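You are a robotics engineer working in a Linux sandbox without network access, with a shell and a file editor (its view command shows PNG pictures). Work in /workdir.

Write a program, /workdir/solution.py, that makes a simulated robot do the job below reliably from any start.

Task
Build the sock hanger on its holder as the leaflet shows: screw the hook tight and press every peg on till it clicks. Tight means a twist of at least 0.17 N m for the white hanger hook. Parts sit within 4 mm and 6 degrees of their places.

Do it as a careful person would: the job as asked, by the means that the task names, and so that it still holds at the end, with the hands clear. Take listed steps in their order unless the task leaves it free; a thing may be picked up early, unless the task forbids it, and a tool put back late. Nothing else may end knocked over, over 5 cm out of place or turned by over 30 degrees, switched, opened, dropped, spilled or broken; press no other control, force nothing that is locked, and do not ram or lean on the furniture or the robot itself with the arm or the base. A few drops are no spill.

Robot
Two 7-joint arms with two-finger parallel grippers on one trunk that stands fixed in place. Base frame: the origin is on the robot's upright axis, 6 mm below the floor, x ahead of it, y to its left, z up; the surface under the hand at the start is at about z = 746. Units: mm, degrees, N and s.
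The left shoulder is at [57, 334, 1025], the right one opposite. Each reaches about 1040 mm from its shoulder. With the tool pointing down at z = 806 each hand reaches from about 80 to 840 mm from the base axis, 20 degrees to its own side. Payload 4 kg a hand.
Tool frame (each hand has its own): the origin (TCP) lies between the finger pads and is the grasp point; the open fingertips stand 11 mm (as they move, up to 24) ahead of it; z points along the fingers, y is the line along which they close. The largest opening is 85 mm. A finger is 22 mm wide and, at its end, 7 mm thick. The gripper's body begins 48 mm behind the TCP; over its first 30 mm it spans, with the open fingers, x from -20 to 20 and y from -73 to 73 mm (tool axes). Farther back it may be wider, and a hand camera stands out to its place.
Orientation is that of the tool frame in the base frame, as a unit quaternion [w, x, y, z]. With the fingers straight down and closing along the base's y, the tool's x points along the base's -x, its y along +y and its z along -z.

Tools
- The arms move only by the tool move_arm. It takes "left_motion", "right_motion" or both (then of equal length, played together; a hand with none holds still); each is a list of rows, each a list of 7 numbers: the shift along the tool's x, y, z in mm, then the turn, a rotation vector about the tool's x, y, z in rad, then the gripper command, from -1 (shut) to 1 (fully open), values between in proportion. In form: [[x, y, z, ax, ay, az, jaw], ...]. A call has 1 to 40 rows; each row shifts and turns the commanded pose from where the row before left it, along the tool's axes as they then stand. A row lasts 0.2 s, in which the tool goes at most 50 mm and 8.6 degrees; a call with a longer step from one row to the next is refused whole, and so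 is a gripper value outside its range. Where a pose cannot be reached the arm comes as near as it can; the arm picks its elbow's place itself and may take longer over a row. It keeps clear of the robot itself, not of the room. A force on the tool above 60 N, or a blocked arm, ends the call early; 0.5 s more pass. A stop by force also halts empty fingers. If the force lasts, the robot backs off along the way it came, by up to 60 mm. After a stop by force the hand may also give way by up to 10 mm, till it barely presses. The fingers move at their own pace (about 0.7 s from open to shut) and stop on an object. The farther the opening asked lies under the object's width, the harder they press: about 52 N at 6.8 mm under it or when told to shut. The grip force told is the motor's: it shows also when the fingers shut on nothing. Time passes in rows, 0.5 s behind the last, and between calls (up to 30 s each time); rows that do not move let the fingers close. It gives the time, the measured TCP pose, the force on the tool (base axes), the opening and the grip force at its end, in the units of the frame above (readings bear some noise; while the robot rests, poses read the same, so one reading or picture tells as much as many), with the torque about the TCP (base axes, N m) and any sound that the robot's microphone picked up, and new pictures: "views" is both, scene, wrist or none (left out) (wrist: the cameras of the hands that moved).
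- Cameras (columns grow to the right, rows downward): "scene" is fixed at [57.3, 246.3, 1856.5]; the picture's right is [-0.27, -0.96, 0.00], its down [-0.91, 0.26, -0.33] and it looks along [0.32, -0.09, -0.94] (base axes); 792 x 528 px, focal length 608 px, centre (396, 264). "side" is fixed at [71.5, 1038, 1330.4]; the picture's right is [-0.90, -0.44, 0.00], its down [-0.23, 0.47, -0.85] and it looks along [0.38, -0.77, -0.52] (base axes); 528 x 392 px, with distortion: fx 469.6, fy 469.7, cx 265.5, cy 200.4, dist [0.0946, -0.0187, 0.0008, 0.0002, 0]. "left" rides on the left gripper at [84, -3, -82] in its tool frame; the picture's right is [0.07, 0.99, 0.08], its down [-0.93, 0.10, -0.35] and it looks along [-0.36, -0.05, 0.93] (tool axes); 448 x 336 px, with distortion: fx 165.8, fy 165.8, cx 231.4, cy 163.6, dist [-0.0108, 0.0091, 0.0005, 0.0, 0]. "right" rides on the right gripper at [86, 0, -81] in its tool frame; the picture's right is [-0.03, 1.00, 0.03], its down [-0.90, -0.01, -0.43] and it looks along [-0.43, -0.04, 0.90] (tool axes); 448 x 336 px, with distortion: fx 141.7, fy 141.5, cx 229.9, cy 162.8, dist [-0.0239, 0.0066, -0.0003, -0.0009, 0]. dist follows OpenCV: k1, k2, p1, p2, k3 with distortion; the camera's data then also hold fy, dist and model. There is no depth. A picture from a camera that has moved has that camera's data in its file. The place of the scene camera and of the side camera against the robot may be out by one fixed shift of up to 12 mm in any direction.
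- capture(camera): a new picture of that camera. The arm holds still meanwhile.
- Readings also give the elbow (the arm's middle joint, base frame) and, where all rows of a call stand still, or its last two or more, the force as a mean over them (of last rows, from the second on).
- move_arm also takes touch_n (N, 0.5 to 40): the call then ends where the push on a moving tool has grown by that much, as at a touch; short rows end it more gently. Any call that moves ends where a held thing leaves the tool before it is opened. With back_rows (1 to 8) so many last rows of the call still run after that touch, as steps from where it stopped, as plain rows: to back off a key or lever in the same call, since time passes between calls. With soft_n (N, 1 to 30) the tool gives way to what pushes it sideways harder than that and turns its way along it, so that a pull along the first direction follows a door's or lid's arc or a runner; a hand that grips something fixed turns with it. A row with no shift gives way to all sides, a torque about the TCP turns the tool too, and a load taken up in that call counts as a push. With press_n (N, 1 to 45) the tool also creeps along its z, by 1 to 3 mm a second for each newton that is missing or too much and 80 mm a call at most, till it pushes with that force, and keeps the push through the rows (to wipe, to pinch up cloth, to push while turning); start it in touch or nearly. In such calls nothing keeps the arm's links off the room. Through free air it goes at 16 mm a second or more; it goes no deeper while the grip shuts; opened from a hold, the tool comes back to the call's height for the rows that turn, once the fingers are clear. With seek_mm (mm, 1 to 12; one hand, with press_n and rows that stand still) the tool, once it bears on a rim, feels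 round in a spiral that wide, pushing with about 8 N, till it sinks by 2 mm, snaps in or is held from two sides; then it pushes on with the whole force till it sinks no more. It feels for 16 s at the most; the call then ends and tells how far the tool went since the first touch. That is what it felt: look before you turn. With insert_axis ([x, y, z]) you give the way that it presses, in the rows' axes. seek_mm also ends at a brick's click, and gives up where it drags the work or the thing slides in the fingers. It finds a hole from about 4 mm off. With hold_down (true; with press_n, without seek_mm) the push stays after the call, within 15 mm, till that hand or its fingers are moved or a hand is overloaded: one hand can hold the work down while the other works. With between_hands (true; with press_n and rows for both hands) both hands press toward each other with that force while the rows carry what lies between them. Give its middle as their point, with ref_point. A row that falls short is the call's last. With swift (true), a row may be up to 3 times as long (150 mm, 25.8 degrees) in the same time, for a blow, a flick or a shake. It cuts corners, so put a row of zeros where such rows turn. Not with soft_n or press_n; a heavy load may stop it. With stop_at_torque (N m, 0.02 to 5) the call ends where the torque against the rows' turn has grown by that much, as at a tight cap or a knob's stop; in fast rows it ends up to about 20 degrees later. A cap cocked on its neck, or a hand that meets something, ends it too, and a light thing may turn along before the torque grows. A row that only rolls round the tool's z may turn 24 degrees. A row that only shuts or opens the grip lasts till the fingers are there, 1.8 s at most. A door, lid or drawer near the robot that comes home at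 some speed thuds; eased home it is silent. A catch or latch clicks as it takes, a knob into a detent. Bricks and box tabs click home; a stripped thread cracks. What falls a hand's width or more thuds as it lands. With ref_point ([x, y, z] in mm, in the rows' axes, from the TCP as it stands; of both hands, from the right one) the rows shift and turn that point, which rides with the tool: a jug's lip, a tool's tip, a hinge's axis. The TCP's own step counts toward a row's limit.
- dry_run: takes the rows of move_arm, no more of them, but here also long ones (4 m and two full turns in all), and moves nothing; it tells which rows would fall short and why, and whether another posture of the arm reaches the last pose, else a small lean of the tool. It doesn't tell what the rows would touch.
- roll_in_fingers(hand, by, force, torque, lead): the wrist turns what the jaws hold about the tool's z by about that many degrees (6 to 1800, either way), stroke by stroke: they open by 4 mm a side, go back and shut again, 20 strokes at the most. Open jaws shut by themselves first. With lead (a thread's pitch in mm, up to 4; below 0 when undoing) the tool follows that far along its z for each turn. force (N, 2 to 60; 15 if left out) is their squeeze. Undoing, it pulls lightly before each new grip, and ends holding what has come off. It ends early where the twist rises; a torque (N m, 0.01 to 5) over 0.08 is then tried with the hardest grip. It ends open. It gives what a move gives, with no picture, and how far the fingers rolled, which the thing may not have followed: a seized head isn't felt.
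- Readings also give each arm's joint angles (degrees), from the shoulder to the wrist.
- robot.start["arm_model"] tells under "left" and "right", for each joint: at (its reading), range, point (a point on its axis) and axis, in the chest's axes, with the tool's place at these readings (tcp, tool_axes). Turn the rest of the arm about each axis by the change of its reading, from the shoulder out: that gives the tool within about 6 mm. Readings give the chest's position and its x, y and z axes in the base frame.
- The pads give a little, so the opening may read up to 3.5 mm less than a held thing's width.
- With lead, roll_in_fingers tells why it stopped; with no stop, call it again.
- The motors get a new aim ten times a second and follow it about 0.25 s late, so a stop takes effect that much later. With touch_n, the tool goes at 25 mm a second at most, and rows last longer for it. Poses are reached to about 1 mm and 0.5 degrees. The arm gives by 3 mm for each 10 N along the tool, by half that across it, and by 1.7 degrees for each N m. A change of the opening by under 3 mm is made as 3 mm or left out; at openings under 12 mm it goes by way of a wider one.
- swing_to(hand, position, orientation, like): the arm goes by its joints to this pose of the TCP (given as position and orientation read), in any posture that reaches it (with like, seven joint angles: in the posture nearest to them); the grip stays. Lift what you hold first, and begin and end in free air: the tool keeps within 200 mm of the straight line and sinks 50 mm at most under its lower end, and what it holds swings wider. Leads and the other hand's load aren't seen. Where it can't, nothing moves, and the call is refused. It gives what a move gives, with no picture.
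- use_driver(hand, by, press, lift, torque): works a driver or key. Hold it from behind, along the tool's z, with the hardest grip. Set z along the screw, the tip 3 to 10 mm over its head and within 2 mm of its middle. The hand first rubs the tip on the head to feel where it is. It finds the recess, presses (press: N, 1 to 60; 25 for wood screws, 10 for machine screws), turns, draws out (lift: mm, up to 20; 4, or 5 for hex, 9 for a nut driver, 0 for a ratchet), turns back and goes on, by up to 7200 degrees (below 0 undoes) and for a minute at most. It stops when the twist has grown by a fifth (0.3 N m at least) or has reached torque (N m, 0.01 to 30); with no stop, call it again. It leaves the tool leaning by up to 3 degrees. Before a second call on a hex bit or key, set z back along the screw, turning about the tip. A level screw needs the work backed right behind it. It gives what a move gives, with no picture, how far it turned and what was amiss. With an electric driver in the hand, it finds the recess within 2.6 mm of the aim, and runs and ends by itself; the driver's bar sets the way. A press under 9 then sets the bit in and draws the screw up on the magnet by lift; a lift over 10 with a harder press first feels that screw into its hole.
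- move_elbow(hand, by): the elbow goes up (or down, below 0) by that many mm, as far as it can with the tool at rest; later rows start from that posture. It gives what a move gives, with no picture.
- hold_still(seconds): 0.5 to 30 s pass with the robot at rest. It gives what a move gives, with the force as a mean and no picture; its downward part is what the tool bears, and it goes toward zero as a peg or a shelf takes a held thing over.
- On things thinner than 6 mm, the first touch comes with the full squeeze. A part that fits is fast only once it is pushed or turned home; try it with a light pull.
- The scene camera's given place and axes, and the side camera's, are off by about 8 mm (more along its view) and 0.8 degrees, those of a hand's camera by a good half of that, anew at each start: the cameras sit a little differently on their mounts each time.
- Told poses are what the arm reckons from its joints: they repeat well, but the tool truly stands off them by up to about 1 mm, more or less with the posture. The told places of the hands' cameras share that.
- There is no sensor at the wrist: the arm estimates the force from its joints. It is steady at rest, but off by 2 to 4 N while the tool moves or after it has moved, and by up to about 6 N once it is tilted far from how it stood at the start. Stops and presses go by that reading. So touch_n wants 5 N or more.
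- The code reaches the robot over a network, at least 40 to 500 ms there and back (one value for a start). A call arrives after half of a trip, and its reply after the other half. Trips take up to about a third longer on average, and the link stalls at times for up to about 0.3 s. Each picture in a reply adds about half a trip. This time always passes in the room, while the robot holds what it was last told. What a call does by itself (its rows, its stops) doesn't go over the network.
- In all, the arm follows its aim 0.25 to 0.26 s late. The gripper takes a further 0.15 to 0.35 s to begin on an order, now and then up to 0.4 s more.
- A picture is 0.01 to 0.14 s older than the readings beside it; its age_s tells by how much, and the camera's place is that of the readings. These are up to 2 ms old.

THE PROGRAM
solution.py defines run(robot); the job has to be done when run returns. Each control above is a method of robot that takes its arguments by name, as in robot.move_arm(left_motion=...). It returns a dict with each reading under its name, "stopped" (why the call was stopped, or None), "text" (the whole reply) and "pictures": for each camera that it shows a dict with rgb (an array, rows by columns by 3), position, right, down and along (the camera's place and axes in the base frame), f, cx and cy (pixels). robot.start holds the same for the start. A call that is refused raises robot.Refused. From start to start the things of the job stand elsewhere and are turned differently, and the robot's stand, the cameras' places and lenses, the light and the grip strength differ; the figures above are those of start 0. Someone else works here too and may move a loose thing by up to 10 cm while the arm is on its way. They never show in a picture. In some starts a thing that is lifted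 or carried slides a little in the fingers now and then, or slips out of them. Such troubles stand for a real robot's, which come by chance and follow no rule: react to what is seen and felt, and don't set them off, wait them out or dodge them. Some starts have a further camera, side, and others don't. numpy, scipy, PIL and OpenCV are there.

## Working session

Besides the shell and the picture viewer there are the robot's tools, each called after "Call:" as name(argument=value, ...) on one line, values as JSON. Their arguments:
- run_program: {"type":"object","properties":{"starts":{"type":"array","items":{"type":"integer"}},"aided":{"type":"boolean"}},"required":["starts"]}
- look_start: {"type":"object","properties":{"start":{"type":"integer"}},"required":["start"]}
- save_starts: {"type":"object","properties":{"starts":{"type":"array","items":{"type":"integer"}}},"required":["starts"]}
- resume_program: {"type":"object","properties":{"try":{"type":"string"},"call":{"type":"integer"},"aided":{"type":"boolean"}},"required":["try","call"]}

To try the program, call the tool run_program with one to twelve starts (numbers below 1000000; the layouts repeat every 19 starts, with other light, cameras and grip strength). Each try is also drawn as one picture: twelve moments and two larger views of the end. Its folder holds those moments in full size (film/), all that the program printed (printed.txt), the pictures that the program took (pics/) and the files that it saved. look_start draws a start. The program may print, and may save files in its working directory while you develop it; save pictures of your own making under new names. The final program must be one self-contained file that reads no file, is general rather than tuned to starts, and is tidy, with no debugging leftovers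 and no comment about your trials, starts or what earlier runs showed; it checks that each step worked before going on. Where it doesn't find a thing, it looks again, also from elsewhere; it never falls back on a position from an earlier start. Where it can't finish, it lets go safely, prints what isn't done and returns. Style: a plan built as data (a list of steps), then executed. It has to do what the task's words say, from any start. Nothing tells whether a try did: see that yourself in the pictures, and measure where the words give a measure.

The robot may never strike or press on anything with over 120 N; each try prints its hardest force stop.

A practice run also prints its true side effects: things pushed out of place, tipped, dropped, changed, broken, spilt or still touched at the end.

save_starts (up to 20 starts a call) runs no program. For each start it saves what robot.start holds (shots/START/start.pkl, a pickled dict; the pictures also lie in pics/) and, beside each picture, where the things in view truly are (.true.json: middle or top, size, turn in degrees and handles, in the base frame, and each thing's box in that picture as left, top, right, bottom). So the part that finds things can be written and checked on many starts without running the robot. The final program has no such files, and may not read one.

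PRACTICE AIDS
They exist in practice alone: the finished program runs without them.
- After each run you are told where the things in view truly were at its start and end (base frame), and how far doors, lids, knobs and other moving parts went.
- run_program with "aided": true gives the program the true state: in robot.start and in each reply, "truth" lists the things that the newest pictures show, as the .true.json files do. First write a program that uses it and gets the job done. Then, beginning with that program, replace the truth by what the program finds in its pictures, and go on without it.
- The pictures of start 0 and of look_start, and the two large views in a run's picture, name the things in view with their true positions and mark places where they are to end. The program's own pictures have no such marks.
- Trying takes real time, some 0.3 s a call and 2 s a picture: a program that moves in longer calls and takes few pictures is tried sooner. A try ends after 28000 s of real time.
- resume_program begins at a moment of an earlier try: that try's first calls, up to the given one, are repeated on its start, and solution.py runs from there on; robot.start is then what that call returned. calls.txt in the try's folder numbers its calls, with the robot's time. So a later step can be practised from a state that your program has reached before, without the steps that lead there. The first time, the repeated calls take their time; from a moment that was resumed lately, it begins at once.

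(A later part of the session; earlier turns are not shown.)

Call:
run_program(starts=[156,157,158,159,160,161,162,163,164,165,166,167])

```text
start 156: the program ran to its end; ended at 1625 s after 639 calls; force stops 0; side effects: none; picture: runs/040_start156/film.png
truly, at the start (base frame, mm): teal hanger arm middle [400.0, 376.0, 747.0], turned -167.0 degrees; teal hanger arm middle [294.0, 281.0, 747.0], turned -112.0 degrees; teal hanger arm middle [400.0, 474.0, 747.0], turned 9.0 degrees; teal hanger arm middle [519.0, 343.0, 747.0], turned -8.0 degrees; teal hanger arm middle [548.0, 437.0, 747.0], turned 2.0 degrees; teal hanger arm middle [316.0, 610.0, 747.0], turned 83.0 degrees; white hanger hook middle [455.0, 598.0, 769.0], turned 36.0 degrees; yellow sock peg middle [624.0, -120.0, 785.0], turned -98.0 degrees; yellow sock peg middle [382.0, -88.0, 785.0], turned -83.0 degrees; yellow sock peg middle [617.0, -173.0, 785.0], turned -98.0 degrees; yellow sock peg middle [396.0, -194.0, 785.0], turned -83.0 degrees; yellow sock peg middle [342.0, -201.0, 785.0], turned -83.0 degrees; yellow sock peg middle [564.0, -167.0, 785.0], turned -98.0 degrees; pink sock peg middle [577.0, -60.0, 785.0], turned -97.0 degrees; pink sock peg middle [329.0, -95.0, 785.0], turned -82.0 degrees; pink sock peg middle [630.0, -67.0, 785.0], turned -97.0 degrees
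truly, at the end (base frame, mm): teal hanger arm middle [432.0, 251.0, 842.0], turned 91.0 degrees; teal hanger arm middle [358.0, 206.0, 842.0], turned 152.0 degrees; teal hanger arm middle [510.0, 125.0, 842.0], turned -28.0 degrees; teal hanger arm middle [361.0, 120.0, 842.0], turned -149.0 degrees; teal hanger arm middle [438.0, 79.0, 842.0], turned -87.0 degrees; teal hanger arm middle [508.0, 210.0, 842.0], turned 31.0 degrees; white hanger hook middle [434.0, 165.0, 910.0], turned 177.0 degrees; yellow sock peg middle [433.0, 67.0, 815.0], turned -87.0 degrees; yellow sock peg middle [351.0, 215.0, 815.0], turned 152.0 degrees; yellow sock peg middle [518.0, 115.0, 815.0], turned -28.0 degrees; yellow sock peg middle [521.0, 212.0, 815.0], turned 32.0 degrees; yellow sock peg middle [349.0, 118.0, 815.0], turned -148.0 degrees; yellow sock peg middle [437.0, 263.0, 815.0], turned 92.0 degrees; pink sock peg middle [310.0, 237.0, 815.0], turned 151.0 degrees; pink sock peg middle [436.0, 309.0, 815.0], turned 92.0 degrees; pink sock peg middle [435.0, 21.0, 815.0], turned -87.0 degrees
Could not fit arm 5 yet: the arm or a thing near it is not where it was seen
The hanger is built.

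start 157: the program ran to its end; ended at 1642 s after 747 calls; force stops 0; side effects: none; picture: runs/040_start157/film.png
truly, at the start (base frame, mm): teal hanger arm middle [352.0, 130.0, 747.0], turned -12.0 degrees; teal hanger arm middle [421.0, 81.0, 747.0], turned 6.0 degrees; teal hanger arm middle [429.0, 249.0, 747.0], turned 79.0 degrees; teal hanger arm middle [365.0, 246.0, 747.0], turned 76.0 degrees; teal hanger arm middle [527.0, 98.0, 747.0], turned 60.0 degrees; teal hanger arm middle [469.0, 222.0, 747.0], turned -92.0 degrees; white hanger hook middle [535.0, 288.0, 768.0], turned -56.0 degrees; yellow sock peg middle [456.0, -374.0, 783.0], turned -87.0 degrees; yellow sock peg middle [341.0, -340.0, 783.0], turned -96.0 degrees; yellow sock peg middle [454.0, -324.0, 783.0], turned -87.0 degrees; yellow sock peg middle [336.0, -390.0, 783.0], turned -96.0 degrees; yellow sock peg middle [409.0, -427.0, 783.0], turned -87.0 degrees; yellow sock peg middle [331.0, -440.0, 783.0], turned -96.0 degrees; pink sock peg middle [403.0, -327.0, 783.0], turned -87.0 degrees; pink sock peg middle [286.0, -385.0, 783.0], turned -96.0 degrees; pink sock peg middle [406.0, -377.0, 783.0], turned -87.0 degrees
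truly, at the end (base frame, mm): teal hanger arm middle [495.0, -125.0, 837.0], turned -34.0 degrees; teal hanger arm middle [421.0, -160.0, 837.0], turned -94.0 degrees; teal hanger arm middle [502.0, -46.0, 837.0], turned 25.0 degrees; teal hanger arm middle [436.0, 2.0, 837.0], turned 84.0 degrees; teal hanger arm middle [362.0, -33.0, 837.0], turned 145.0 degrees; teal hanger arm middle [354.0, -113.0, 837.0], turned -155.0 degrees; white hanger hook middle [428.0, -79.0, 900.0], turned -28.0 degrees; yellow sock peg middle [355.0, -23.0, 811.0], turned 145.0 degrees; yellow sock peg middle [416.0, -170.0, 811.0], turned -93.0 degrees; yellow sock peg middle [514.0, -45.0, 811.0], turned 25.0 degrees; yellow sock peg middle [501.0, -135.0, 811.0], turned -34.0 degrees; yellow sock peg middle [343.0, -113.0, 811.0], turned -156.0 degrees; yellow sock peg middle [442.0, 12.0, 811.0], turned 84.0 degrees; pink sock peg middle [303.0, -132.0, 811.0], turned -155.0 degrees; pink sock peg middle [413.0, -214.0, 811.0], turned -95.0 degrees; pink sock peg middle [553.0, -27.0, 811.0], turned 25.0 degrees
The hanger is built.

start 158: the program ran to its end; ended at 1798 s after 804 calls; force stops 0; side effects: none; picture: runs/040_start158/film.png
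truly, at the start (base frame, mm): teal hanger arm middle [494.0, 195.0, 755.0], turned -34.0 degrees; teal hanger arm middle [345.0, 189.0, 755.0], turned -16.0 degrees; teal hanger arm middle [370.0, 283.0, 755.0], turned -13.0 degrees; teal hanger arm middle [529.0, 434.0, 755.0], turned 83.0 degrees; teal hanger arm middle [640.0, -43.0, 755.0], turned -106.0 degrees; teal hanger arm middle [288.0, 70.0, 755.0], turned 97.0 degrees; white hanger hook middle [416.0, 417.0, 776.0], turned -152.0 degrees; yellow sock peg middle [508.0, -167.0, 792.0], turned -121.0 degrees; yellow sock peg middle [378.0, -244.0, 792.0], turned -88.0 degrees; yellow sock peg middle [328.0, -298.0, 792.0], turned -88.0 degrees; yellow sock peg middle [379.0, -296.0, 792.0], turned -88.0 degrees; yellow sock peg middle [452.0, -254.0, 792.0], turned -121.0 degrees; yellow sock peg middle [381.0, -348.0, 792.0], turned -88.0 degrees; pink sock peg middle [496.0, -283.0, 792.0], turned -123.0 degrees; pink sock peg middle [552.0, -195.0, 792.0], turned -123.0 degrees; pink sock peg middle [480.0, -211.0, 792.0], turned -123.0 degrees
truly, at the end (base frame, mm): teal hanger arm middle [362.0, -35.0, 847.0], turned -151.0 degrees; teal hanger arm middle [508.0, 48.0, 847.0], turned 29.0 degrees; teal hanger arm middle [435.0, -77.0, 847.0], turned -90.0 degrees; teal hanger arm middle [436.0, 90.0, 847.0], turned 90.0 degrees; teal hanger arm middle [508.0, -35.0, 847.0], turned -30.0 degrees; teal hanger arm middle [363.0, 49.0, 847.0], turned 150.0 degrees; white hanger hook middle [435.0, 7.0, 913.0], turned -95.0 degrees; yellow sock peg middle [431.0, -88.0, 821.0], turned -88.0 degrees; yellow sock peg middle [441.0, 101.0, 821.0], turned 90.0 degrees; yellow sock peg middle [515.0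, -44.0, 821.0], turned -28.0 degrees; yellow sock peg middle [356.0, 58.0, 821.0], turned 150.0 degrees; yellow sock peg middle [520.0, 49.0, 821.0], turned 32.0 degrees; yellow sock peg middle [350.0, -36.0, 821.0], turned -149.0 degrees; pink sock peg middle [559.0, 71.0, 821.0], turned 31.0 degrees; pink sock peg middle [311.0, -58.0, 821.0], turned -150.0 degrees; pink sock peg middle [317.0, 80.0, 821.0], turned 151.0 degrees
The hanger is built.

start 159: the program ran to its end; ended at 2039 s after 601 calls; force stops 0; side effects: none; picture: runs/040_start159/film.png
truly, at the start (base frame, mm): teal hanger arm middle [312.0, 390.0, 750.0], turned -171.0 degrees; teal hanger arm middle [257.0, 66.0, 750.0], turned -128.0 degrees; teal hanger arm middle [306.0, 330.0, 750.0], turned -8.0 degrees; teal hanger arm middle [579.0, -57.0, 750.0], turned -62.0 degrees; teal hanger arm middle [544.0, 183.0, 750.0], turned 156.0 degrees; teal hanger arm middle [483.0, 387.0, 750.0], turned 111.0 degrees; white hanger hook middle [358.0, 223.0, 771.0], turned -14.0 degrees; pink sock peg middle [365.0, -275.0, 786.0], turned -94.0 degrees; pink sock peg middle [492.0, -243.0, 786.0], turned -105.0 degrees; pink sock peg middle [370.0, -174.0, 786.0], turned -94.0 degrees; pink sock peg middle [554.0, -207.0, 786.0], turned -105.0 degrees; pink sock peg middle [541.0, -256.0, 786.0], turned -102.0 degrees; pink sock peg middle [319.0, -172.0, 786.0], turned -94.0 degrees; yellow sock peg middle [367.0, -225.0, 786.0], turned -93.0 degrees; yellow sock peg middle [567.0, -158.0, 786.0], turned -103.0 degrees; yellow sock peg middle [317.0, -222.0, 786.0], turned -93.0 degrees
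truly, at the end (base frame, mm): teal hanger arm middle [346.0, 72.0, 840.0], turned 149.0 degrees; teal hanger arm middle [344.0, -10.0, 840.0], turned -151.0 degrees; teal hanger arm middle [414.0, -52.0, 840.0], turned -91.0 degrees; teal hanger arm middle [486.0, -13.0, 840.0], turned -32.0 degrees; teal hanger arm middle [417.0, 111.0, 840.0], turned 88.0 degrees; teal hanger arm middle [487.0, 69.0, 840.0], turned 28.0 degrees; white hanger hook middle [416.0, 30.0, 904.0], turned 140.0 degrees; pink sock peg middle [365.0, -275.0, 786.0], turned -95.0 degrees; pink sock peg middle [492.0, -243.0, 786.0], turned -105.0 degrees; pink sock peg middle [370.0, -174.0, 786.0], turned -95.0 degrees; pink sock peg middle [554.0, -207.0, 786.0], turned -105.0 degrees; pink sock peg middle [541.0, -256.0, 786.0], turned -102.0 degrees; pink sock peg middle [333.0, -17.0, 763.0], turned -127.0 degrees; yellow sock peg middle [368.0, -225.0, 786.0], turned -93.0 degrees; yellow sock peg middle [567.0, -158.0, 786.0], turned -103.0 degrees; yellow sock peg middle [317.0, -222.0, 786.0], turned -93.0 degrees
Could not fit arm 4 yet: the arm or a thing near it is not where it was seen
Could not press on inner peg 1 yet: the left hand was stopped: stopped in row 1 (left hand): the held thing left the tool; the commanded pose is now the measured one
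Could not press on inner peg 1 yet: no free way for the right hand
Could not press on inner peg 1 yet: no free way for the right hand
Could not press on inner peg 1 yet: no free way for the right hand
Could not press on inner peg 1 yet: no free way for the right hand
Could not press on inner peg 1 yet: no free way for the right hand
Could not press on inner peg 1 yet: no free way for the right hand
Could not press on inner peg 1 yet: no free way for the right hand
Not done: press on inner peg 1; press on inner peg 2; press on inner peg 3; press on inner peg 4; press on inner peg 5; press on inner peg 6; square the hanger for the outer pegs; press on outer peg 1; press on outer peg 2; press on outer peg 3; press on outer peg 4; press on outer peg 5; press on outer peg 6; leave the hanger square on its holder; take the hands away

start 160: the program ran to its end; ended at 1769 s after 759 calls; force stops 0; side effects: none; picture: runs/040_start160/film.png
truly, at the start (base frame, mm): teal hanger arm middle [470.0, 236.0, 750.0], turned 14.0 degrees; teal hanger arm middle [321.0, 486.0, 750.0], turned 104.0 degrees; teal hanger arm middle [344.0, 171.0, 750.0], turned -134.0 degrees; teal hanger arm middle [286.0, 295.0, 750.0], turned 99.0 degrees; teal hanger arm middle [642.0, 132.0, 750.0], turned 1.0 degrees; teal hanger arm middle [374.0, 377.0, 750.0], turned -175.0 degrees; white hanger hook middle [628.0, 436.0, 770.0], turned 70.0 degrees; pink sock peg middle [522.0, -212.0, 785.0], turned -107.0 degrees; pink sock peg middle [409.0, -202.0, 785.0], turned -89.0 degrees; pink sock peg middle [359.0, -202.0, 785.0], turned -89.0 degrees; pink sock peg middle [555.0, -274.0, 785.0], turned -107.0 degrees; pink sock peg middle [409.0, -252.0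, 785.0], turned -87.0 degrees; pink sock peg middle [359.0, -251.0, 785.0], turned -89.0 degrees; yellow sock peg middle [508.0, -259.0, 785.0], turned -109.0 degrees; yellow sock peg middle [493.0, -307.0, 785.0], turned -109.0 degrees; yellow sock peg middle [540.0, -322.0, 785.0], turned -109.0 degrees
truly, at the end (base frame, mm): teal hanger arm middle [541.0, 96.0, 838.0], turned 29.0 degrees; teal hanger arm middle [403.0, 100.0, 838.0], turned 148.0 degrees; teal hanger arm middle [470.0, -23.0, 838.0], turned -91.0 degrees; teal hanger arm middle [473.0, 138.0, 838.0], turned 89.0 degrees; teal hanger arm middle [540.0, 17.0, 838.0], turned -30.0 degrees; teal hanger arm middle [401.0, 19.0, 838.0], turned -152.0 degrees; white hanger hook middle [471.0, 58.0, 901.0], turned 22.0 degrees; pink sock peg middle [465.0, -33.0, 812.0], turned -91.0 degrees; pink sock peg middle [396.0, 109.0, 812.0], turned 150.0 degrees; pink sock peg middle [553.0, 98.0, 812.0], turned 30.0 degrees; pink sock peg middle [547.0, 7.0, 812.0], turned -28.0 degrees; pink sock peg middle [478.0, 149.0, 812.0], turned 91.0 degrees; pink sock peg middle [389.0, 18.0, 812.0], turned -150.0 degrees; yellow sock peg middle [478.0, 191.0, 812.0], turned 88.0 degrees; yellow sock peg middle [584.0, -14.0, 812.0], turned -30.0 degrees; yellow sock peg middle [590.0, 118.0, 812.0], turned 28.0 degrees
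The hanger is built.

start 161: the program ran to its end; ended at 2031 s after 718 calls; force stops 0; side effects: none; picture: runs/040_start161/film.png
truly, at the start (base frame, mm): teal hanger arm middle [387.0, 174.0, 746.0], turned -9.0 degrees; teal hanger arm middle [408.0, 397.0, 746.0], turned 152.0 degrees; teal hanger arm middle [249.0, 352.0, 746.0], turned 103.0 degrees; teal hanger arm middle [286.0, 98.0, 746.0], turned 175.0 degrees; teal hanger arm middle [559.0, -44.0, 746.0], turned -93.0 degrees; teal hanger arm middle [551.0, 134.0, 746.0], turned -115.0 degrees; white hanger hook middle [360.0, 270.0, 768.0], turned -14.0 degrees; pink sock peg middle [562.0, -231.0, 784.0], turned -128.0 degrees; pink sock peg middle [360.0, -373.0, 784.0], turned -58.0 degrees; pink sock peg middle [302.0, -283.0, 784.0], turned -58.0 degrees; pink sock peg middle [331.0, -328.0, 784.0], turned -58.0 degrees; pink sock peg middle [286.0, -357.0, 784.0], turned -58.0 degrees; pink sock peg middle [314.0, -402.0, 784.0], turned -58.0 degrees; yellow sock peg middle [257.0, -311.0, 784.0], turned -58.0 degrees; yellow sock peg middle [530.0, -273.0, 784.0], turned -128.0 degrees; yellow sock peg middle [497.0, -316.0, 784.0], turned -128.0 degrees
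truly, at the end (base frame, mm): teal hanger arm middle [481.0, -93.0, 841.0], turned -31.0 degrees; teal hanger arm middle [482.0, -7.0, 841.0], turned 29.0 degrees; teal hanger arm middle [407.0, 38.0, 841.0], turned 90.0 degrees; teal hanger arm middle [332.0, -91.0, 841.0], turned -150.0 degrees; teal hanger arm middle [406.0, -135.0, 841.0], turned -90.0 degrees; teal hanger arm middle [332.0, -5.0, 841.0], turned 150.0 degrees; white hanger hook middle [407.0, -49.0, 908.0], turned -67.0 degrees; pink sock peg middle [320.0, -93.0, 814.0], turned -153.0 degrees; pink sock peg middle [400.0, -147.0, 814.0], turned -90.0 degrees; pink sock peg middle [488.0, -103.0, 814.0], turned -32.0 degrees; pink sock peg middle [324.0, 4.0, 814.0], turned 149.0 degrees; pink sock peg middle [494.0, -6.0, 814.0], turned 28.0 degrees; pink sock peg middle [412.0, 49.0, 814.0], turned 89.0 degrees; yellow sock peg middle [412.0, 95.0, 814.0], turned 91.0 degrees; yellow sock peg middle [400.0, -193.0, 814.0], turned -89.0 degrees; yellow sock peg middle [535.0, 16.0, 814.0], turned 29.0 degrees
Could not fit arm 1 yet: the arm or a thing near it is not where it was seen
Could not fit arm 6 yet: no free way for the right hand
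Could not fit arm 6 yet: no free way for the right hand
Could not press on inner peg 5 yet: the right hand was stopped: stopped (right hand): the held thing left the tool; the commanded pose is now the measured one
Could not press on inner peg 5 yet: the right hand was stopped: stopped (right hand): the held thing left the tool; the commanded pose is now the measured one
Could not press on inner peg 5 yet: the peg has left the fingers
Could not press on inner peg 5 yet: no free way for the left hand
Could not press on inner peg 5 yet: no free way for the left hand
Could not press on inner peg 5 yet: the peg has left the fingers
The hanger is built.

start 162: the program ran to its end; ended at 1673 s after 679 calls; force stops 0; side effects: none; picture: runs/040_start162/film.png
truly, at the start (base frame, mm): teal hanger arm middle [358.0, 122.0, 756.0], turned 68.0 degrees; teal hanger arm middle [370.0, 249.0, 756.0], turned 3.0 degrees; teal hanger arm middle [414.0, 313.0, 756.0], turned 0.0 degrees; teal hanger arm middle [493.0, 158.0, 756.0], turned -3.0 degrees; teal hanger arm middle [546.0, 242.0, 756.0], turned -5.0 degrees; teal hanger arm middle [370.0, 381.0, 756.0], turned 10.0 degrees; white hanger hook middle [515.0, 441.0, 777.0], turned 69.0 degrees; pink sock peg middle [382.0, -239.0, 792.0], turned -101.0 degrees; pink sock peg middle [581.0, -188.0, 792.0], turned -76.0 degrees; pink sock peg middle [422.0, -301.0, 792.0], turned -101.0 degrees; pink sock peg middle [594.0, -239.0, 792.0], turned -76.0 degrees; pink sock peg middle [531.0, -201.0, 792.0], turned -76.0 degrees; pink sock peg middle [607.0, -290.0, 792.0], turned -76.0 degrees; yellow sock peg middle [393.0, -188.0, 792.0], turned -102.0 degrees; yellow sock peg middle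 [444.0, -199.0, 792.0], turned -102.0 degrees; yellow sock peg middle [433.0, -250.0, 792.0], turned -102.0 degrees
truly, at the end (base frame, mm): teal hanger arm middle [423.0, 47.0, 849.0], turned 150.0 degrees; teal hanger arm middle [495.0, 89.0, 849.0], turned 91.0 degrees; teal hanger arm middle [424.0, -39.0, 849.0], turned -149.0 degrees; teal hanger arm middle [570.0, -37.0, 849.0], turned -29.0 degrees; teal hanger arm middle [570.0, 47.0, 849.0], turned 30.0 degrees; teal hanger arm middle [499.0, -80.0, 849.0], turned -88.0 degrees; white hanger hook middle [497.0, 5.0, 915.0], turned 90.0 degrees; pink sock peg middle [494.0, -91.0, 822.0], turned -87.0 degrees; pink sock peg middle [582.0, 49.0, 822.0], turned 32.0 degrees; pink sock peg middle [578.0, -46.0, 822.0], turned -29.0 degrees; pink sock peg middle [416.0, 57.0, 822.0], turned 150.0 degrees; pink sock peg middle [500.0, 100.0, 822.0], turned 92.0 degrees; pink sock peg middle [412.0, -40.0, 822.0], turned -149.0 degrees; yellow sock peg middle [498.0, 146.0, 822.0], turned 91.0 degrees; yellow sock peg middle [621.0, 71.0, 822.0], turned 30.0 degrees; yellow sock peg middle [373.0, -64.0, 822.0], turned -150.0 degrees
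Could not fit arm 1 yet: the arm or a thing near it is not where it was seen
The hanger is built.

start 163: the program ran to its end; ended at 1957 s after 747 calls; force stops 0; side effects: none; picture: runs/040_start163/film.png
truly, at the start (base frame, mm): teal hanger arm middle [412.0, 274.0, 750.0], turned -60.0 degrees; teal hanger arm middle [440.0, 455.0, 750.0], turned 45.0 degrees; teal hanger arm middle [501.0, 349.0, 750.0], turned -12.0 degrees; teal hanger arm middle [639.0, 268.0, 750.0], turned -104.0 degrees; teal hanger arm middle [746.0, 415.0, 750.0], turned -60.0 degrees; teal hanger arm middle [560.0, 248.0, 750.0], turned -70.0 degrees; white hanger hook middle [537.0, 423.0, 794.0], turned -52.0 degrees; pink sock peg middle [366.0, -123.0, 787.0], turned -102.0 degrees; pink sock peg middle [394.0, -238.0, 787.0], turned -103.0 degrees; pink sock peg middle [495.0, -308.0, 787.0], turned -122.0 degrees; pink sock peg middle [417.0, -135.0, 787.0], turned -103.0 degrees; pink sock peg middle [451.0, -279.0, 787.0], turned -122.0 degrees; pink sock peg middle [523.0, -263.0, 787.0], turned -122.0 degrees; yellow sock peg middle [507.0, -191.0, 787.0], turned -123.0 degrees; yellow sock peg middle [479.0, -235.0, 787.0], turned -123.0 degrees; yellow sock peg middle [354.0, -175.0, 787.0], turned -103.0 degrees
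truly, at the end (base frame, mm): teal hanger arm middle [464.0, 111.0, 843.0], turned 144.0 degrees; teal hanger arm middle [610.0, 96.0, 843.0], turned 24.0 degrees; teal hanger arm middle [602.0, 11.0, 843.0], turned -35.0 degrees; teal hanger arm middle [543.0, 145.0, 843.0], turned 83.0 degrees; teal hanger arm middle [456.0, 26.0, 843.0], turned -156.0 degrees; teal hanger arm middle [525.0, -24.0, 843.0], turned -95.0 degrees; white hanger hook middle [533.0, 61.0, 910.0], turned 80.0 degrees; pink sock peg middle [550.0, 156.0, 816.0], turned 84.0 degrees; pink sock peg middle [444.0, 26.0, 816.0], turned -155.0 degrees; pink sock peg middle [458.0, 121.0, 816.0], turned 145.0 degrees; pink sock peg middle [623.0, 96.0, 816.0], turned 25.0 degrees; pink sock peg middle [608.0, 1.0, 816.0], turned -35.0 degrees; pink sock peg middle [519.0, -34.0, 816.0], turned -96.0 degrees; yellow sock peg middle [664.0, 114.0, 816.0], turned 26.0 degrees; yellow sock peg middle [515.0, -80.0, 816.0], turned -94.0 degrees; yellow sock peg middle [421.0, 148.0, 816.0], turned 146.0 degrees
Could not fit arm 3 yet: the left hand was stopped: stopped (left hand): the held thing left the tool; the commanded pose is now the measured one
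Could not fit arm 3 yet: the arm did not come out
The hanger is built.

start 164: the program ran to its end; ended at 1366 s after 538 calls; force stops 0; side effects: none; picture: runs/040_start164/film.png
truly, at the start (base frame, mm): teal hanger arm middle [377.0, 243.0, 740.0], turned -9.0 degrees; teal hanger arm middle [389.0, 303.0, 740.0], turned -12.0 degrees; teal hanger arm middle [347.0, 382.0, 740.0], turned 16.0 degrees; teal hanger arm middle [590.0, 260.0, 740.0], turned -166.0 degrees; teal hanger arm middle [591.0, 323.0, 740.0], turned -1.0 degrees; teal hanger arm middle [605.0, 181.0, 740.0], turned -19.0 degrees; white hanger hook middle [615.0, -149.0, 760.0], turned -111.0 degrees; pink sock peg middle [458.0, 522.0, 774.0], turned 139.0 degrees; pink sock peg middle [472.0, -254.0, 774.0], turned -62.0 degrees; pink sock peg middle [449.0, -212.0, 774.0], turned -63.0 degrees; pink sock peg middle [407.0, -235.0, 774.0], turned -63.0 degrees; pink sock peg middle [416.0, 621.0, 774.0], turned 139.0 degrees; pink sock peg middle [421.0, 553.0, 774.0], turned 139.0 degrees; yellow sock peg middle [452.0, 590.0, 774.0], turned 141.0 degrees; yellow sock peg middle [426.0, -170.0, 774.0], turned -62.0 degrees; yellow sock peg middle [384.0, 585.0, 774.0], turned 141.0 degrees
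truly, at the end (base frame, mm): teal hanger arm middle [472.0, 144.0, 826.0], turned 97.0 degrees; teal hanger arm middle [552.0, 36.0, 826.0], turned -23.0 degrees; teal hanger arm middle [544.0, 113.0, 826.0], turned 36.0 degrees; teal hanger arm middle [410.0, 98.0, 826.0], turned 157.0 degrees; teal hanger arm middle [418.0, 22.0, 826.0], turned -145.0 degrees; teal hanger arm middle [489.0, -10.0, 826.0], turned -84.0 degrees; white hanger hook middle [481.0, 67.0, 887.0], turned 135.0 degrees; pink sock peg middle [475.0, 155.0, 801.0], turned 98.0 degrees; pink sock peg middle [402.0, 106.0, 801.0], turned 156.0 degrees; pink sock peg middle [486.0, -21.0, 801.0], turned -84.0 degrees; pink sock peg middle [560.0, 27.0, 801.0], turned -23.0 degrees; pink sock peg middle [407.0, 20.0, 801.0], turned -143.0 degrees; pink sock peg middle [555.0, 116.0, 801.0], turned 36.0 degrees; yellow sock peg middle [588.0, 140.0, 801.0], turned 36.0 degrees; yellow sock peg middle [373.0, -4.0, 801.0], turned -146.0 degrees; yellow sock peg middle [364.0, 123.0, 801.0], turned 158.0 degrees
The hanger is built.

start 165: the program ran to its end; ended at 1712 s after 725 calls; force stops 0; side effects: none; picture: runs/040_start165/film.png
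truly, at the start (base frame, mm): teal hanger arm middle [489.0, 55.0, 757.0], turned -21.0 degrees; teal hanger arm middle [505.0, 115.0, 757.0], turned 3.0 degrees; teal hanger arm middle [495.0, 206.0, 757.0], turned -17.0 degrees; teal hanger arm middle [725.0, 90.0, 757.0], turned -33.0 degrees; teal hanger arm middle [597.0, 188.0, 757.0], turned 88.0 degrees; teal hanger arm middle [864.0, 238.0, 757.0], turned -7.0 degrees; white hanger hook middle [664.0, -378.0, 777.0], turned -108.0 degrees; pink sock peg middle [609.0, -385.0, 792.0], turned -74.0 degrees; pink sock peg middle [586.0, -289.0, 792.0], turned -74.0 degrees; pink sock peg middle [471.0, 368.0, 792.0], turned -117.0 degrees; pink sock peg middle [561.0, -397.0, 792.0], turned -74.0 degrees; pink sock peg middle [536.0, 393.0, 792.0], turned -114.0 degrees; pink sock peg middle [516.0, 348.0, 792.0], turned -114.0 degrees; yellow sock peg middle [538.0, -301.0, 792.0], turned -76.0 degrees; yellow sock peg middle [451.0, 323.0, 792.0], turned -116.0 degrees; yellow sock peg middle [491.0, 413.0, 792.0], turned -116.0 degrees
truly, at the end (base frame, mm): teal hanger arm middle [580.0, -147.0, 844.0], turned -144.0 degrees; teal hanger arm middle [653.0, -180.0, 844.0], turned -83.0 degrees; teal hanger arm middle [636.0, -22.0, 844.0], turned 95.0 degrees; teal hanger arm middle [571.0, -70.0, 844.0], turned 157.0 degrees; teal hanger arm middle [708.0, -55.0, 844.0], turned 35.0 degrees; teal hanger arm middle [717.0, -132.0, 844.0], turned -23.0 degrees; white hanger hook middle [644.0, -101.0, 907.0], turned -118.0 degrees; pink sock peg middle [650.0, -191.0, 819.0], turned -81.0 degrees; pink sock peg middle [569.0, -150.0, 819.0], turned -144.0 degrees; pink sock peg middle [563.0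, -62.0, 819.0], turned 156.0 degrees; pink sock peg middle [725.0, -141.0, 819.0], turned -20.0 degrees; pink sock peg middle [720.0, -53.0, 819.0], turned 34.0 degrees; pink sock peg middle [640.0, -11.0, 819.0], turned 94.0 degrees; yellow sock peg middle [534.0, -175.0, 819.0], turned -144.0 degrees; yellow sock peg middle [524.0, -45.0, 819.0], turned 157.0 degrees; yellow sock peg middle [755.0, -28.0, 819.0], turned 33.0 degrees
Could not fit arm 1 yet: the arm or a thing near it is not where it was seen
The hanger is built.

start 166: the program ran to its end; ended at 1884 s after 695 calls; force stops 0; side effects: hanger pink1 on the floor; picture: runs/040_start166/film.png
truly, at the start (base frame, mm): teal hanger arm middle [662.0, 182.0, 760.0], turned -12.0 degrees; teal hanger arm middle [586.0, 263.0, 760.0], turned 7.0 degrees; teal hanger arm middle [478.0, 148.0, 760.0], turned -87.0 degrees; teal hanger arm middle [758.0, 333.0, 760.0], turned 171.0 degrees; teal hanger arm middle [439.0, 341.0, 760.0], turned 58.0 degrees; teal hanger arm middle [772.0, 186.0, 760.0], turned 92.0 degrees; white hanger hook middle [549.0, -334.0, 782.0], turned 116.0 degrees; pink sock peg middle [590.0, 405.0, 798.0], turned 118.0 degrees; pink sock peg middle [770.0, -283.0, 798.0], turned -101.0 degrees; pink sock peg middle [568.0, 331.0, 798.0], turned 118.0 degrees; pink sock peg middle [760.0, -337.0, 798.0], turned -101.0 degrees; pink sock peg middle [696.0, -380.0, 798.0], turned -101.0 degrees; pink sock peg middle [750.0, -390.0, 798.0], turned -101.0 degrees; yellow sock peg middle [706.0, -326.0, 798.0], turned -101.0 degrees; yellow sock peg middle [616.0, 357.0, 798.0], turned 118.0 degrees; yellow sock peg middle [717.0, -273.0, 798.0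], turned -101.0 degrees
truly, at the end (base frame, mm): teal hanger arm middle [553.0, -70.0, 857.0], turned -142.0 degrees; teal hanger arm middle [704.0, -52.0, 857.0], turned -24.0 degrees; teal hanger arm middle [634.0, -104.0, 857.0], turned -83.0 degrees; teal hanger arm middle [613.0, 72.0, 857.0], turned 96.0 degrees; teal hanger arm middle [694.0, 36.0, 857.0], turned 36.0 degrees; teal hanger arm middle [543.0, 19.0, 857.0], turned 156.0 degrees; white hanger hook middle [623.0, -16.0, 926.0], turned 87.0 degrees; pink sock peg middle [590.0, 405.0, 798.0], turned 118.0 degrees; pink sock peg middle [161.0, 363.0, 18.0], turned -162.0 degrees; pink sock peg middle [568.0, 331.0, 798.0], turned 118.0 degrees; pink sock peg middle [760.0, -337.0, 798.0], turned -101.0 degrees; pink sock peg middle [696.0, -380.0, 798.0], turned -101.0 degrees; pink sock peg middle [713.0, -62.0, 829.0], turned -22.0 degrees; yellow sock peg middle [706.0, -326.0, 798.0], turned -101.0 degrees; yellow sock peg middle [616.0, 357.0, 798.0], turned 118.0 degrees; yellow sock peg middle [717.0, -273.0, 798.0], turned -101.0 degrees
Could not fit arm 2 yet: the arm or a thing near it is not where it was seen
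Could not press on inner peg 2 yet: the right hand was stopped: stopped in row 7 (right hand): the held thing left the tool; the commanded pose is now the measured one
Could not press on inner peg 2 yet: the left hand was stopped: stopped (left hand): the held thing left the tool; the commanded pose is now the measured one
Could not press on inner peg 2 yet: not found: 1 peg
Could not press on inner peg 2 yet: not found: 1 peg
Could not press on inner peg 2 yet: not found: 1 peg
Could not press on inner peg 2 yet: not found: 1 peg
Could not press on inner peg 2 yet: not found: 1 peg
Could not press on inner peg 2 yet: not found: 1 peg
Not done: press on inner peg 2; press on inner peg 3; press on inner peg 4; press on inner peg 5; press on inner peg 6; square the hanger for the outer pegs; press on outer peg 1; press on outer peg 2; press on outer peg 3; press on outer peg 4; press on outer peg 5; press on outer peg 6; leave the hanger square on its holder; take the hands away

start 167: the program ran to its end; ended at 1334 s after 531 calls; force stops 0; side effects: none; picture: runs/040_start167/film.png
truly, at the start (base frame, mm): teal hanger arm middle [381.0, 126.0, 757.0], turned -146.0 degrees; teal hanger arm middle [345.0, 223.0, 757.0], turned 163.0 degrees; teal hanger arm middle [308.0, 399.0, 757.0], turned 142.0 degrees; teal hanger arm middle [539.0, 174.0, 757.0], turned 5.0 degrees; teal hanger arm middle [254.0, -44.0, 757.0], turned -74.0 degrees; teal hanger arm middle [501.0, 255.0, 757.0], turned -40.0 degrees; white hanger hook middle [527.0, -219.0, 779.0], turned -96.0 degrees; yellow sock peg middle [274.0, -229.0, 795.0], turned -63.0 degrees; yellow sock peg middle [491.0, 475.0, 795.0], turned -110.0 degrees; yellow sock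 peg middle [298.0, -277.0, 795.0], turned -63.0 degrees; yellow sock peg middle [322.0, -205.0, 795.0], turned -63.0 degrees; yellow sock peg middle [505.0, 355.0, 795.0], turned -110.0 degrees; yellow sock peg middle [370.0, -301.0, 795.0], turned -62.0 degrees; pink sock peg middle [346.0, -253.0, 795.0], turned -63.0 degrees; pink sock peg middle [542.0, 456.0, 795.0], turned -110.0 degrees; pink sock peg middle [473.0, 424.0, 795.0], turned -110.0 degrees
truly, at the end (base frame, mm): teal hanger arm middle [340.0, -64.0, 853.0], turned -153.0 degrees; teal hanger arm middle [423.0, 62.0, 853.0], turned 85.0 degrees; teal hanger arm middle [345.0, 24.0, 853.0], turned 145.0 degrees; teal hanger arm middle [495.0, 14.0, 853.0], turned 26.0 degrees; teal hanger arm middle [491.0, -71.0, 853.0], turned -32.0 degrees; teal hanger arm middle [413.0, -111.0, 853.0], turned -93.0 degrees; white hanger hook middle [417.0, -25.0, 921.0], turned 114.0 degrees; yellow sock peg middle [407.0, -123.0, 825.0], turned -93.0 degrees; yellow sock peg middle [339.0, 35.0, 825.0], turned 146.0 degrees; yellow sock peg middle [498.0, -82.0, 825.0], turned -33.0 degrees; yellow sock peg middle [508.0, 15.0, 825.0], turned 27.0 degrees; yellow sock peg middle [327.0, -65.0, 825.0], turned -152.0 degrees; yellow sock peg middle [429.0, 73.0, 825.0], turned 86.0 degrees; pink sock peg middle [405.0, -169.0, 825.0], turned -93.0 degrees; pink sock peg middle [301.0, 62.0, 825.0], turned 146.0 degrees; pink sock peg middle [550.0, 35.0, 825.0], turned 27.0 degrees
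Could not fit arm 5 yet: the left hand was stopped: stopped in row 8 (left hand): the force on the tool changed by as much as was asked; the commanded pose now lies on the row's line, as far along as the tool got
The hanger is built.
```

```bash
cd /workdir; ls runs/040_start159 runs/040_start159/pics | head -20; wc runs/040_start159/calls.txt; sed -n 1,4p runs/040_start159/calls.txt | cut -c1-300; cat src/20_kin.py src/70_rig.py
```

```text
runs/040_start159:
calls.txt
film
film.png
pics
printed.txt
solution.py

runs/040_start159/pics:
000_left.json
000_left.png
000_right.json
000_right.png
000_scene.json
000_scene.png
000_side.json
000_side.png
004_left.json
004_left.png
007_left.json
  537  2148 11254 runs/040_start159/calls.txt
1 8.3 s swing_to
2 12.1 s swing_to
3 12.5 s capture
4 15.3 s swing_to
# ---------------------------------------------------------------- the arm's joints

def spin(axis, degrees):
    """Rotation matrices about one axis for many angles."""
    k = np.cross(np.eye(3), axis)
    a = np.radians(degrees)[:, None, None]
    return np.eye(3) + np.sin(a) * k + (1 - np.cos(a)) * (k @ k)


def links(tools, joints):
    """For rows of tool poses and joint places: points along the arm, the last two in the gripper's body and camera."""
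    ends = [joints[:, 1], joints[:, 3], joints[:, 5], (tools @ [0, 0, -95, 1])[:, :3]]
    along = [a + share * (b - a) for a, b in zip(ends, ends[1:]) for share in (0.25, 0.5, 0.75, 1)]
    return np.stack(along + [(tools @ [65, 0, -100, 1])[:, :3]], 1)


def spacing(own, other):
    """How near each row of links comes to the other arm's."""
    return np.linalg.norm(own[:, :, None] - other, axis=3).min((1, 2), initial=1e3)


NO_LINKS, ARM_ROOM, PILLAR_ROOM, REARMOST = np.empty((0, 3)), 155.0, 130.0, -40.0


class Kinematics:
    """One arm as shoulder, elbow and wrist; the elbow's swivel is the free choice. The shoulders stand on `pillars`."""

    SWIVELS = np.arange(-60.0, 61.0, 10.0)

    def __init__(self, model, chest):
        self.axes = unit(np.array(model["axis"]) @ chest[:3, :3].T)
        self.points = apply(chest, model["point"])
        self.tool = chest @ frame(model["tcp"], np.array(model["tool_axes"]).T)
        self.low, self.high = np.array(model["range"]).T
        tools, points, axes = self.forward(-np.array([model["at"]]))
        self.tool, self.points, self.axes = tools[0], points[0], axes[0]
        self.signs = np.sign(self.axes.sum(1))
        self.shoulder = np.r_[self.points[0, :2], self.points[1, 2]]
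        self.pillars = np.array([self.shoulder * [1, side, 1] - drop * Z for side in (1, -1) for drop in (25, 125, 225)])
        self.upper, self.fore = np.diff(self.points[[1, 3, 5], 2])
        self.hand = self.tool[2, 3] - self.points[5, 2]
        self.rightmost = -np.inf

    def forward(self, joints):
        """Tool poses, joint places and joint axes for rows of joint angles."""
        rot, at = np.tile(np.eye(3), (len(joints), 1, 1)), np.zeros((len(joints), 3))
        points, axes = [], []
        for axis, point, angles in zip(self.axes, self.points, np.transpose(joints)):
            points.append(rot @ point + at)
            axes.append(rot @ axis)
            rot = rot @ spin(axis, angles)
            at = points[-1] - rot @ point
        poses = np.tile(np.eye(4), (len(joints), 1, 1))
        poses[:, :3, :3], poses[:, :3, 3] = rot, at
        return poses @ self.tool, np.stack(points, 1), np.stack(axes, 1)

    @lru_cache(maxsize=16)
    def links(self, posture):
        return links(*self.forward(np.array([posture]))[:2])[0]

    def _solve(self, wrists, axes):
        span = np.linalg.norm(wrists, axis=1)
        cos_bend = (span ** 2 - self.upper ** 2 - self.fore ** 2) / (2 * self.upper * self.fore)
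        bend = np.arccos(np.clip(cos_bend, -1, 1))
        lean = np.arctan2(self.fore * np.sin(bend), self.upper + self.fore * np.cos(bend))[:, None]
        line = unit(wrists)
        side = unit(np.cross(Z, line))
        swivel = np.radians(self.SWIVELS)[:, None]
        upper = np.cos(lean) * line + np.sin(lean) * (np.cos(swivel) * np.cross(line, side) + np.sin(swivel) * side)
        back = np.where((upper[:, :2] * line[:, :2]).sum(1) < 0, -1.0, 1.0)
        q = np.zeros((len(wrists), 7))
        q[:, 0] = heading((back[:, None] * upper).T)
        q[:, 1] = back * np.degrees(np.arccos(np.clip(upper[:, 2], -1, 1)))
        rot = spin(Z, q[:, 0]) @ spin(Y, q[:, 1])
        q[:, 2] = heading(np.einsum("nji,nj->in", rot, wrists))
        q[:, 3] = np.degrees(bend)
        rot = rot @ spin(Z, q[:, 2]) @ spin(Y, q[:, 3])
        rest = rot.transpose(0, 2, 1) @ axes @ self.tool[:3, :3].T
        over = np.where(rest[:, 0, 2] < -0.5 * np.abs(rest[:, 1, 2]), -1.0, 1.0)
        q[:, 4] = heading((over[:, None] * rest[:, :, 2]).T)
        q[:, 5] = over * np.degrees(np.arccos(np.clip(rest[:, 2, 2], -1, 1)))
        rest = (spin(Z, q[:, 4]) @ spin(Y, q[:, 5])).transpose(0, 2, 1) @ rest
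        q[:, 6] = heading(rest[:, :, 0].T)
        return q * self.signs

    def postures(self, pose, beside=NO_LINKS):
        """Joint angles for each swivel, and how awkward each is beside the other arm's links (inf: out of reach)."""
        wrist = pose[:3, 3] - self.hand * pose[:3, 2] - self.shoulder
        q = self._solve(np.tile(wrist, (len(self.SWIVELS), 1)), pose[:3, :3])
        tools, joints, _ = self.forward(q)
        q = self._solve(wrist + pose[:3, 3] - tools[:, :3, 3], pose[:3, :3])
        own = links(tools, joints)
        room, aside = np.minimum(q - self.low, self.high - q).min(1), spacing(own, beside) - ARM_ROOM
        cost = ((self.SWIVELS / 40) ** 2 + np.maximum(0, 14 - room) / 8 + np.maximum(0, 35 - q[:, 3]) / 8
                + np.maximum(0, 20 - np.abs(q[:, 5])) / 15 + np.maximum(0, 90 - aside) / 70)
        possible = (room > 3) & (q[:, 3] > 16) & (aside > 0) & (joints[:, 3:, :2].min(1) > [REARMOST, self.rightmost]).all(1)
        return q, np.where(possible & (spacing(own[:, 4:], self.pillars) > PILLAR_ROOM), cost, np.inf)

    def best(self, poses, beside=NO_LINKS):
        """The posture at the first pose from which all the poses are reached best, and its cost."""
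        first, total = self.postures(poses[0], beside)
        before = first
        for pose in poses[1:]:
            if not np.isfinite(total).any():
                break
            q, cost = self.postures(pose, beside)
            total = np.maximum(total, np.where(np.abs(q - before)[:, 4:].max(1) < 110, cost, np.inf))
            before = q
        return first[np.argmin(total)], total.min()

    def nearest(self, pose, like):
        """The posture at a pose that is most like the given one, or None."""
        q, cost = self.postures(pose)
        unlike = np.abs(q - like).sum(1) + 1e-3 * cost
        return q[unlike.argmin()] if np.isfinite(unlike.min()) else None


# ---------------------------------------------------------------- the robot

OPEN, SHUT = 85.0, 0.0
SIDE = {"left": 1.0, "right": -1.0}
OTHER = {"left": "right", "right": "left"}


class Rig:
    """The robot's controls in terms of poses. `aim` follows each hand's commanded pose."""

    def __init__(self, robot):
        self.robot, self.now = robot, dict(robot.start)
        chest = frame(self.now["chest position"], np.array(self.now["chest axes"]).T)
        self.arms = {hand: Kinematics(self.now["arm_model"][hand], chest) for hand in HANDS}
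        self.aim = {hand: self.pose(hand) for hand in HANDS}
        self.opening = {hand: OPEN for hand in HANDS}
        self.mounts = {hand: [] for hand in HANDS}
        self.fix = {camera: np.eye(4) for camera in HANDS + ("scene", "side")}
        self.sounds = []

    def pose(self, hand):
        w, *xyz = self.now[hand + "_orientation"]
        return frame(self.now[hand + "_position"], Rotation.from_quat([*xyz, w]).as_matrix())

    def joints(self, hand):
        return np.array(self.now[hand + "_joint angles"], float)

    def gap(self, hand):
        return float(np.clip(self.now[hand + "_finger_gap"], SHUT, OPEN))

    def twist(self, hand):
        return self.now[hand + "_ft_torque"][2]

    def force(self, hand):
        return np.array(self.now[hand + "_ft_force"], float)

    def clicked(self):
        return any("snap" in sound or "click" in sound for sound in self.sounds)

    def mount(self, hand):
        """The told place of the hand's camera in the tool's frame."""
        mean = np.mean(self.mounts[hand], 0)
        left, _, right = np.linalg.svd(mean[:3, :3])
        return frame(mean[:3, 3], left @ right)

    def body(self, camera):
        """Solids of the robot that may stand in a camera's view."""
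        solids = []
        for hand in HANDS:
            parts = gripper(round(self.gap(hand))).solids
            solids += placed(self.pose(hand), parts[:7] if hand == camera else parts)
            if hand != camera:
                joints = self.arms[hand].forward(self.joints(hand)[None])[1][0, [0, 1, 3, 5]]
                for a, b in zip(joints, joints[1:]):
                    solids += [box(-45, 45, -45, 45, -45, 45) + point for point in np.linspace(a, b, 6)]
        return solids

    def shot(self, camera, picture):
        shot = Shot(picture, camera, self.fix[camera])
        shot.robot = self.body(camera)
        if camera in HANDS:
            self.mounts[camera].append(inverse(self.pose(camera)) @ shot.told)
            shot.tool = shot.told @ inverse(self.mount(camera))
        return shot

    def capture(self, camera):
        return self.shot(camera, self.robot.capture(camera=camera)["pictures"][camera])

    def _note(self, reply):
        self.now.update(reply)
        self.sounds += [line.lower() for line in reply["text"].splitlines() if line.startswith("heard")]

    def rows(self, hand, poses, step=48.0, angle=8.4):
        jaw, rows = self.opening[hand] / OPEN * 2 - 1, []
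        for a, b in zip([self.aim[hand]] + poses, poses):
            count = max(1, int(np.ceil(np.max(np.divide(apart(a, b), (step, angle))))))
            stops = [between(a, b, share) for share in np.linspace(0, 1, count + 1)]
            for move in (inverse(p) @ q for p, q in zip(stops, stops[1:])):
                rows.append([*move[:3, 3].tolist(), *np.radians(turn_of(move)).tolist(), jaw])
        return rows

    def move(self, hand, poses, step=48.0, angle=8.4, rest=0, **options):
        """Go through the poses in straight lines; tells why the robot stopped, if it did."""
        rows = self.rows(hand, poses + poses[-1:] * rest, step, angle)
        for first in range(0, len(rows), 40):
            self._note(self.robot.move_arm(**{hand + "_motion": rows[first:first + 40]}, **options))
            if self.now["stopped"]:
                break
        reached = self.pose(hand)
        astray = self.now["stopped"] or options or max(apart(reached, poses[-1])) > 1.5
        self.aim[hand] = reached if astray else between(poses[-1], reached, 0.3)
        return self.now["stopped"]

    def shift(self, hand, by):
        return self.move(hand, [shift(*by) @ self.aim[hand]], step=4)

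    def stay(self, hand, rows=1, **options):
        return self.move(hand, [self.aim[hand]], rest=rows - 1, **options)

    def grip(self, hand, opening):
        self.opening[hand] = float(opening)
        return self.stay(hand)

    def swing(self, hand, pose, posture, halvings=3):
        """Go to a pose by the joints; where the robot finds no way for the whole, it often does for the halves."""
        x, y, z, w = Rotation.from_matrix(pose[:3, :3]).as_quat().tolist()
        try:
            self._note(self.robot.swing_to(hand=hand, position=pose[:3, 3].tolist(), orientation=[w, x, y, z],
                                           like=posture.tolist()))
        except self.robot.Refused:
            if not halvings:
                raise
            half = (self.joints(hand) + posture) / 2
            return (self.swing(hand, self.arms[hand].forward(half[None])[0][0], half, halvings - 1)
                    or self.swing(hand, pose, posture, halvings - 1))
        self.aim[hand] = self.pose(hand)
        return self.now["stopped"]
```

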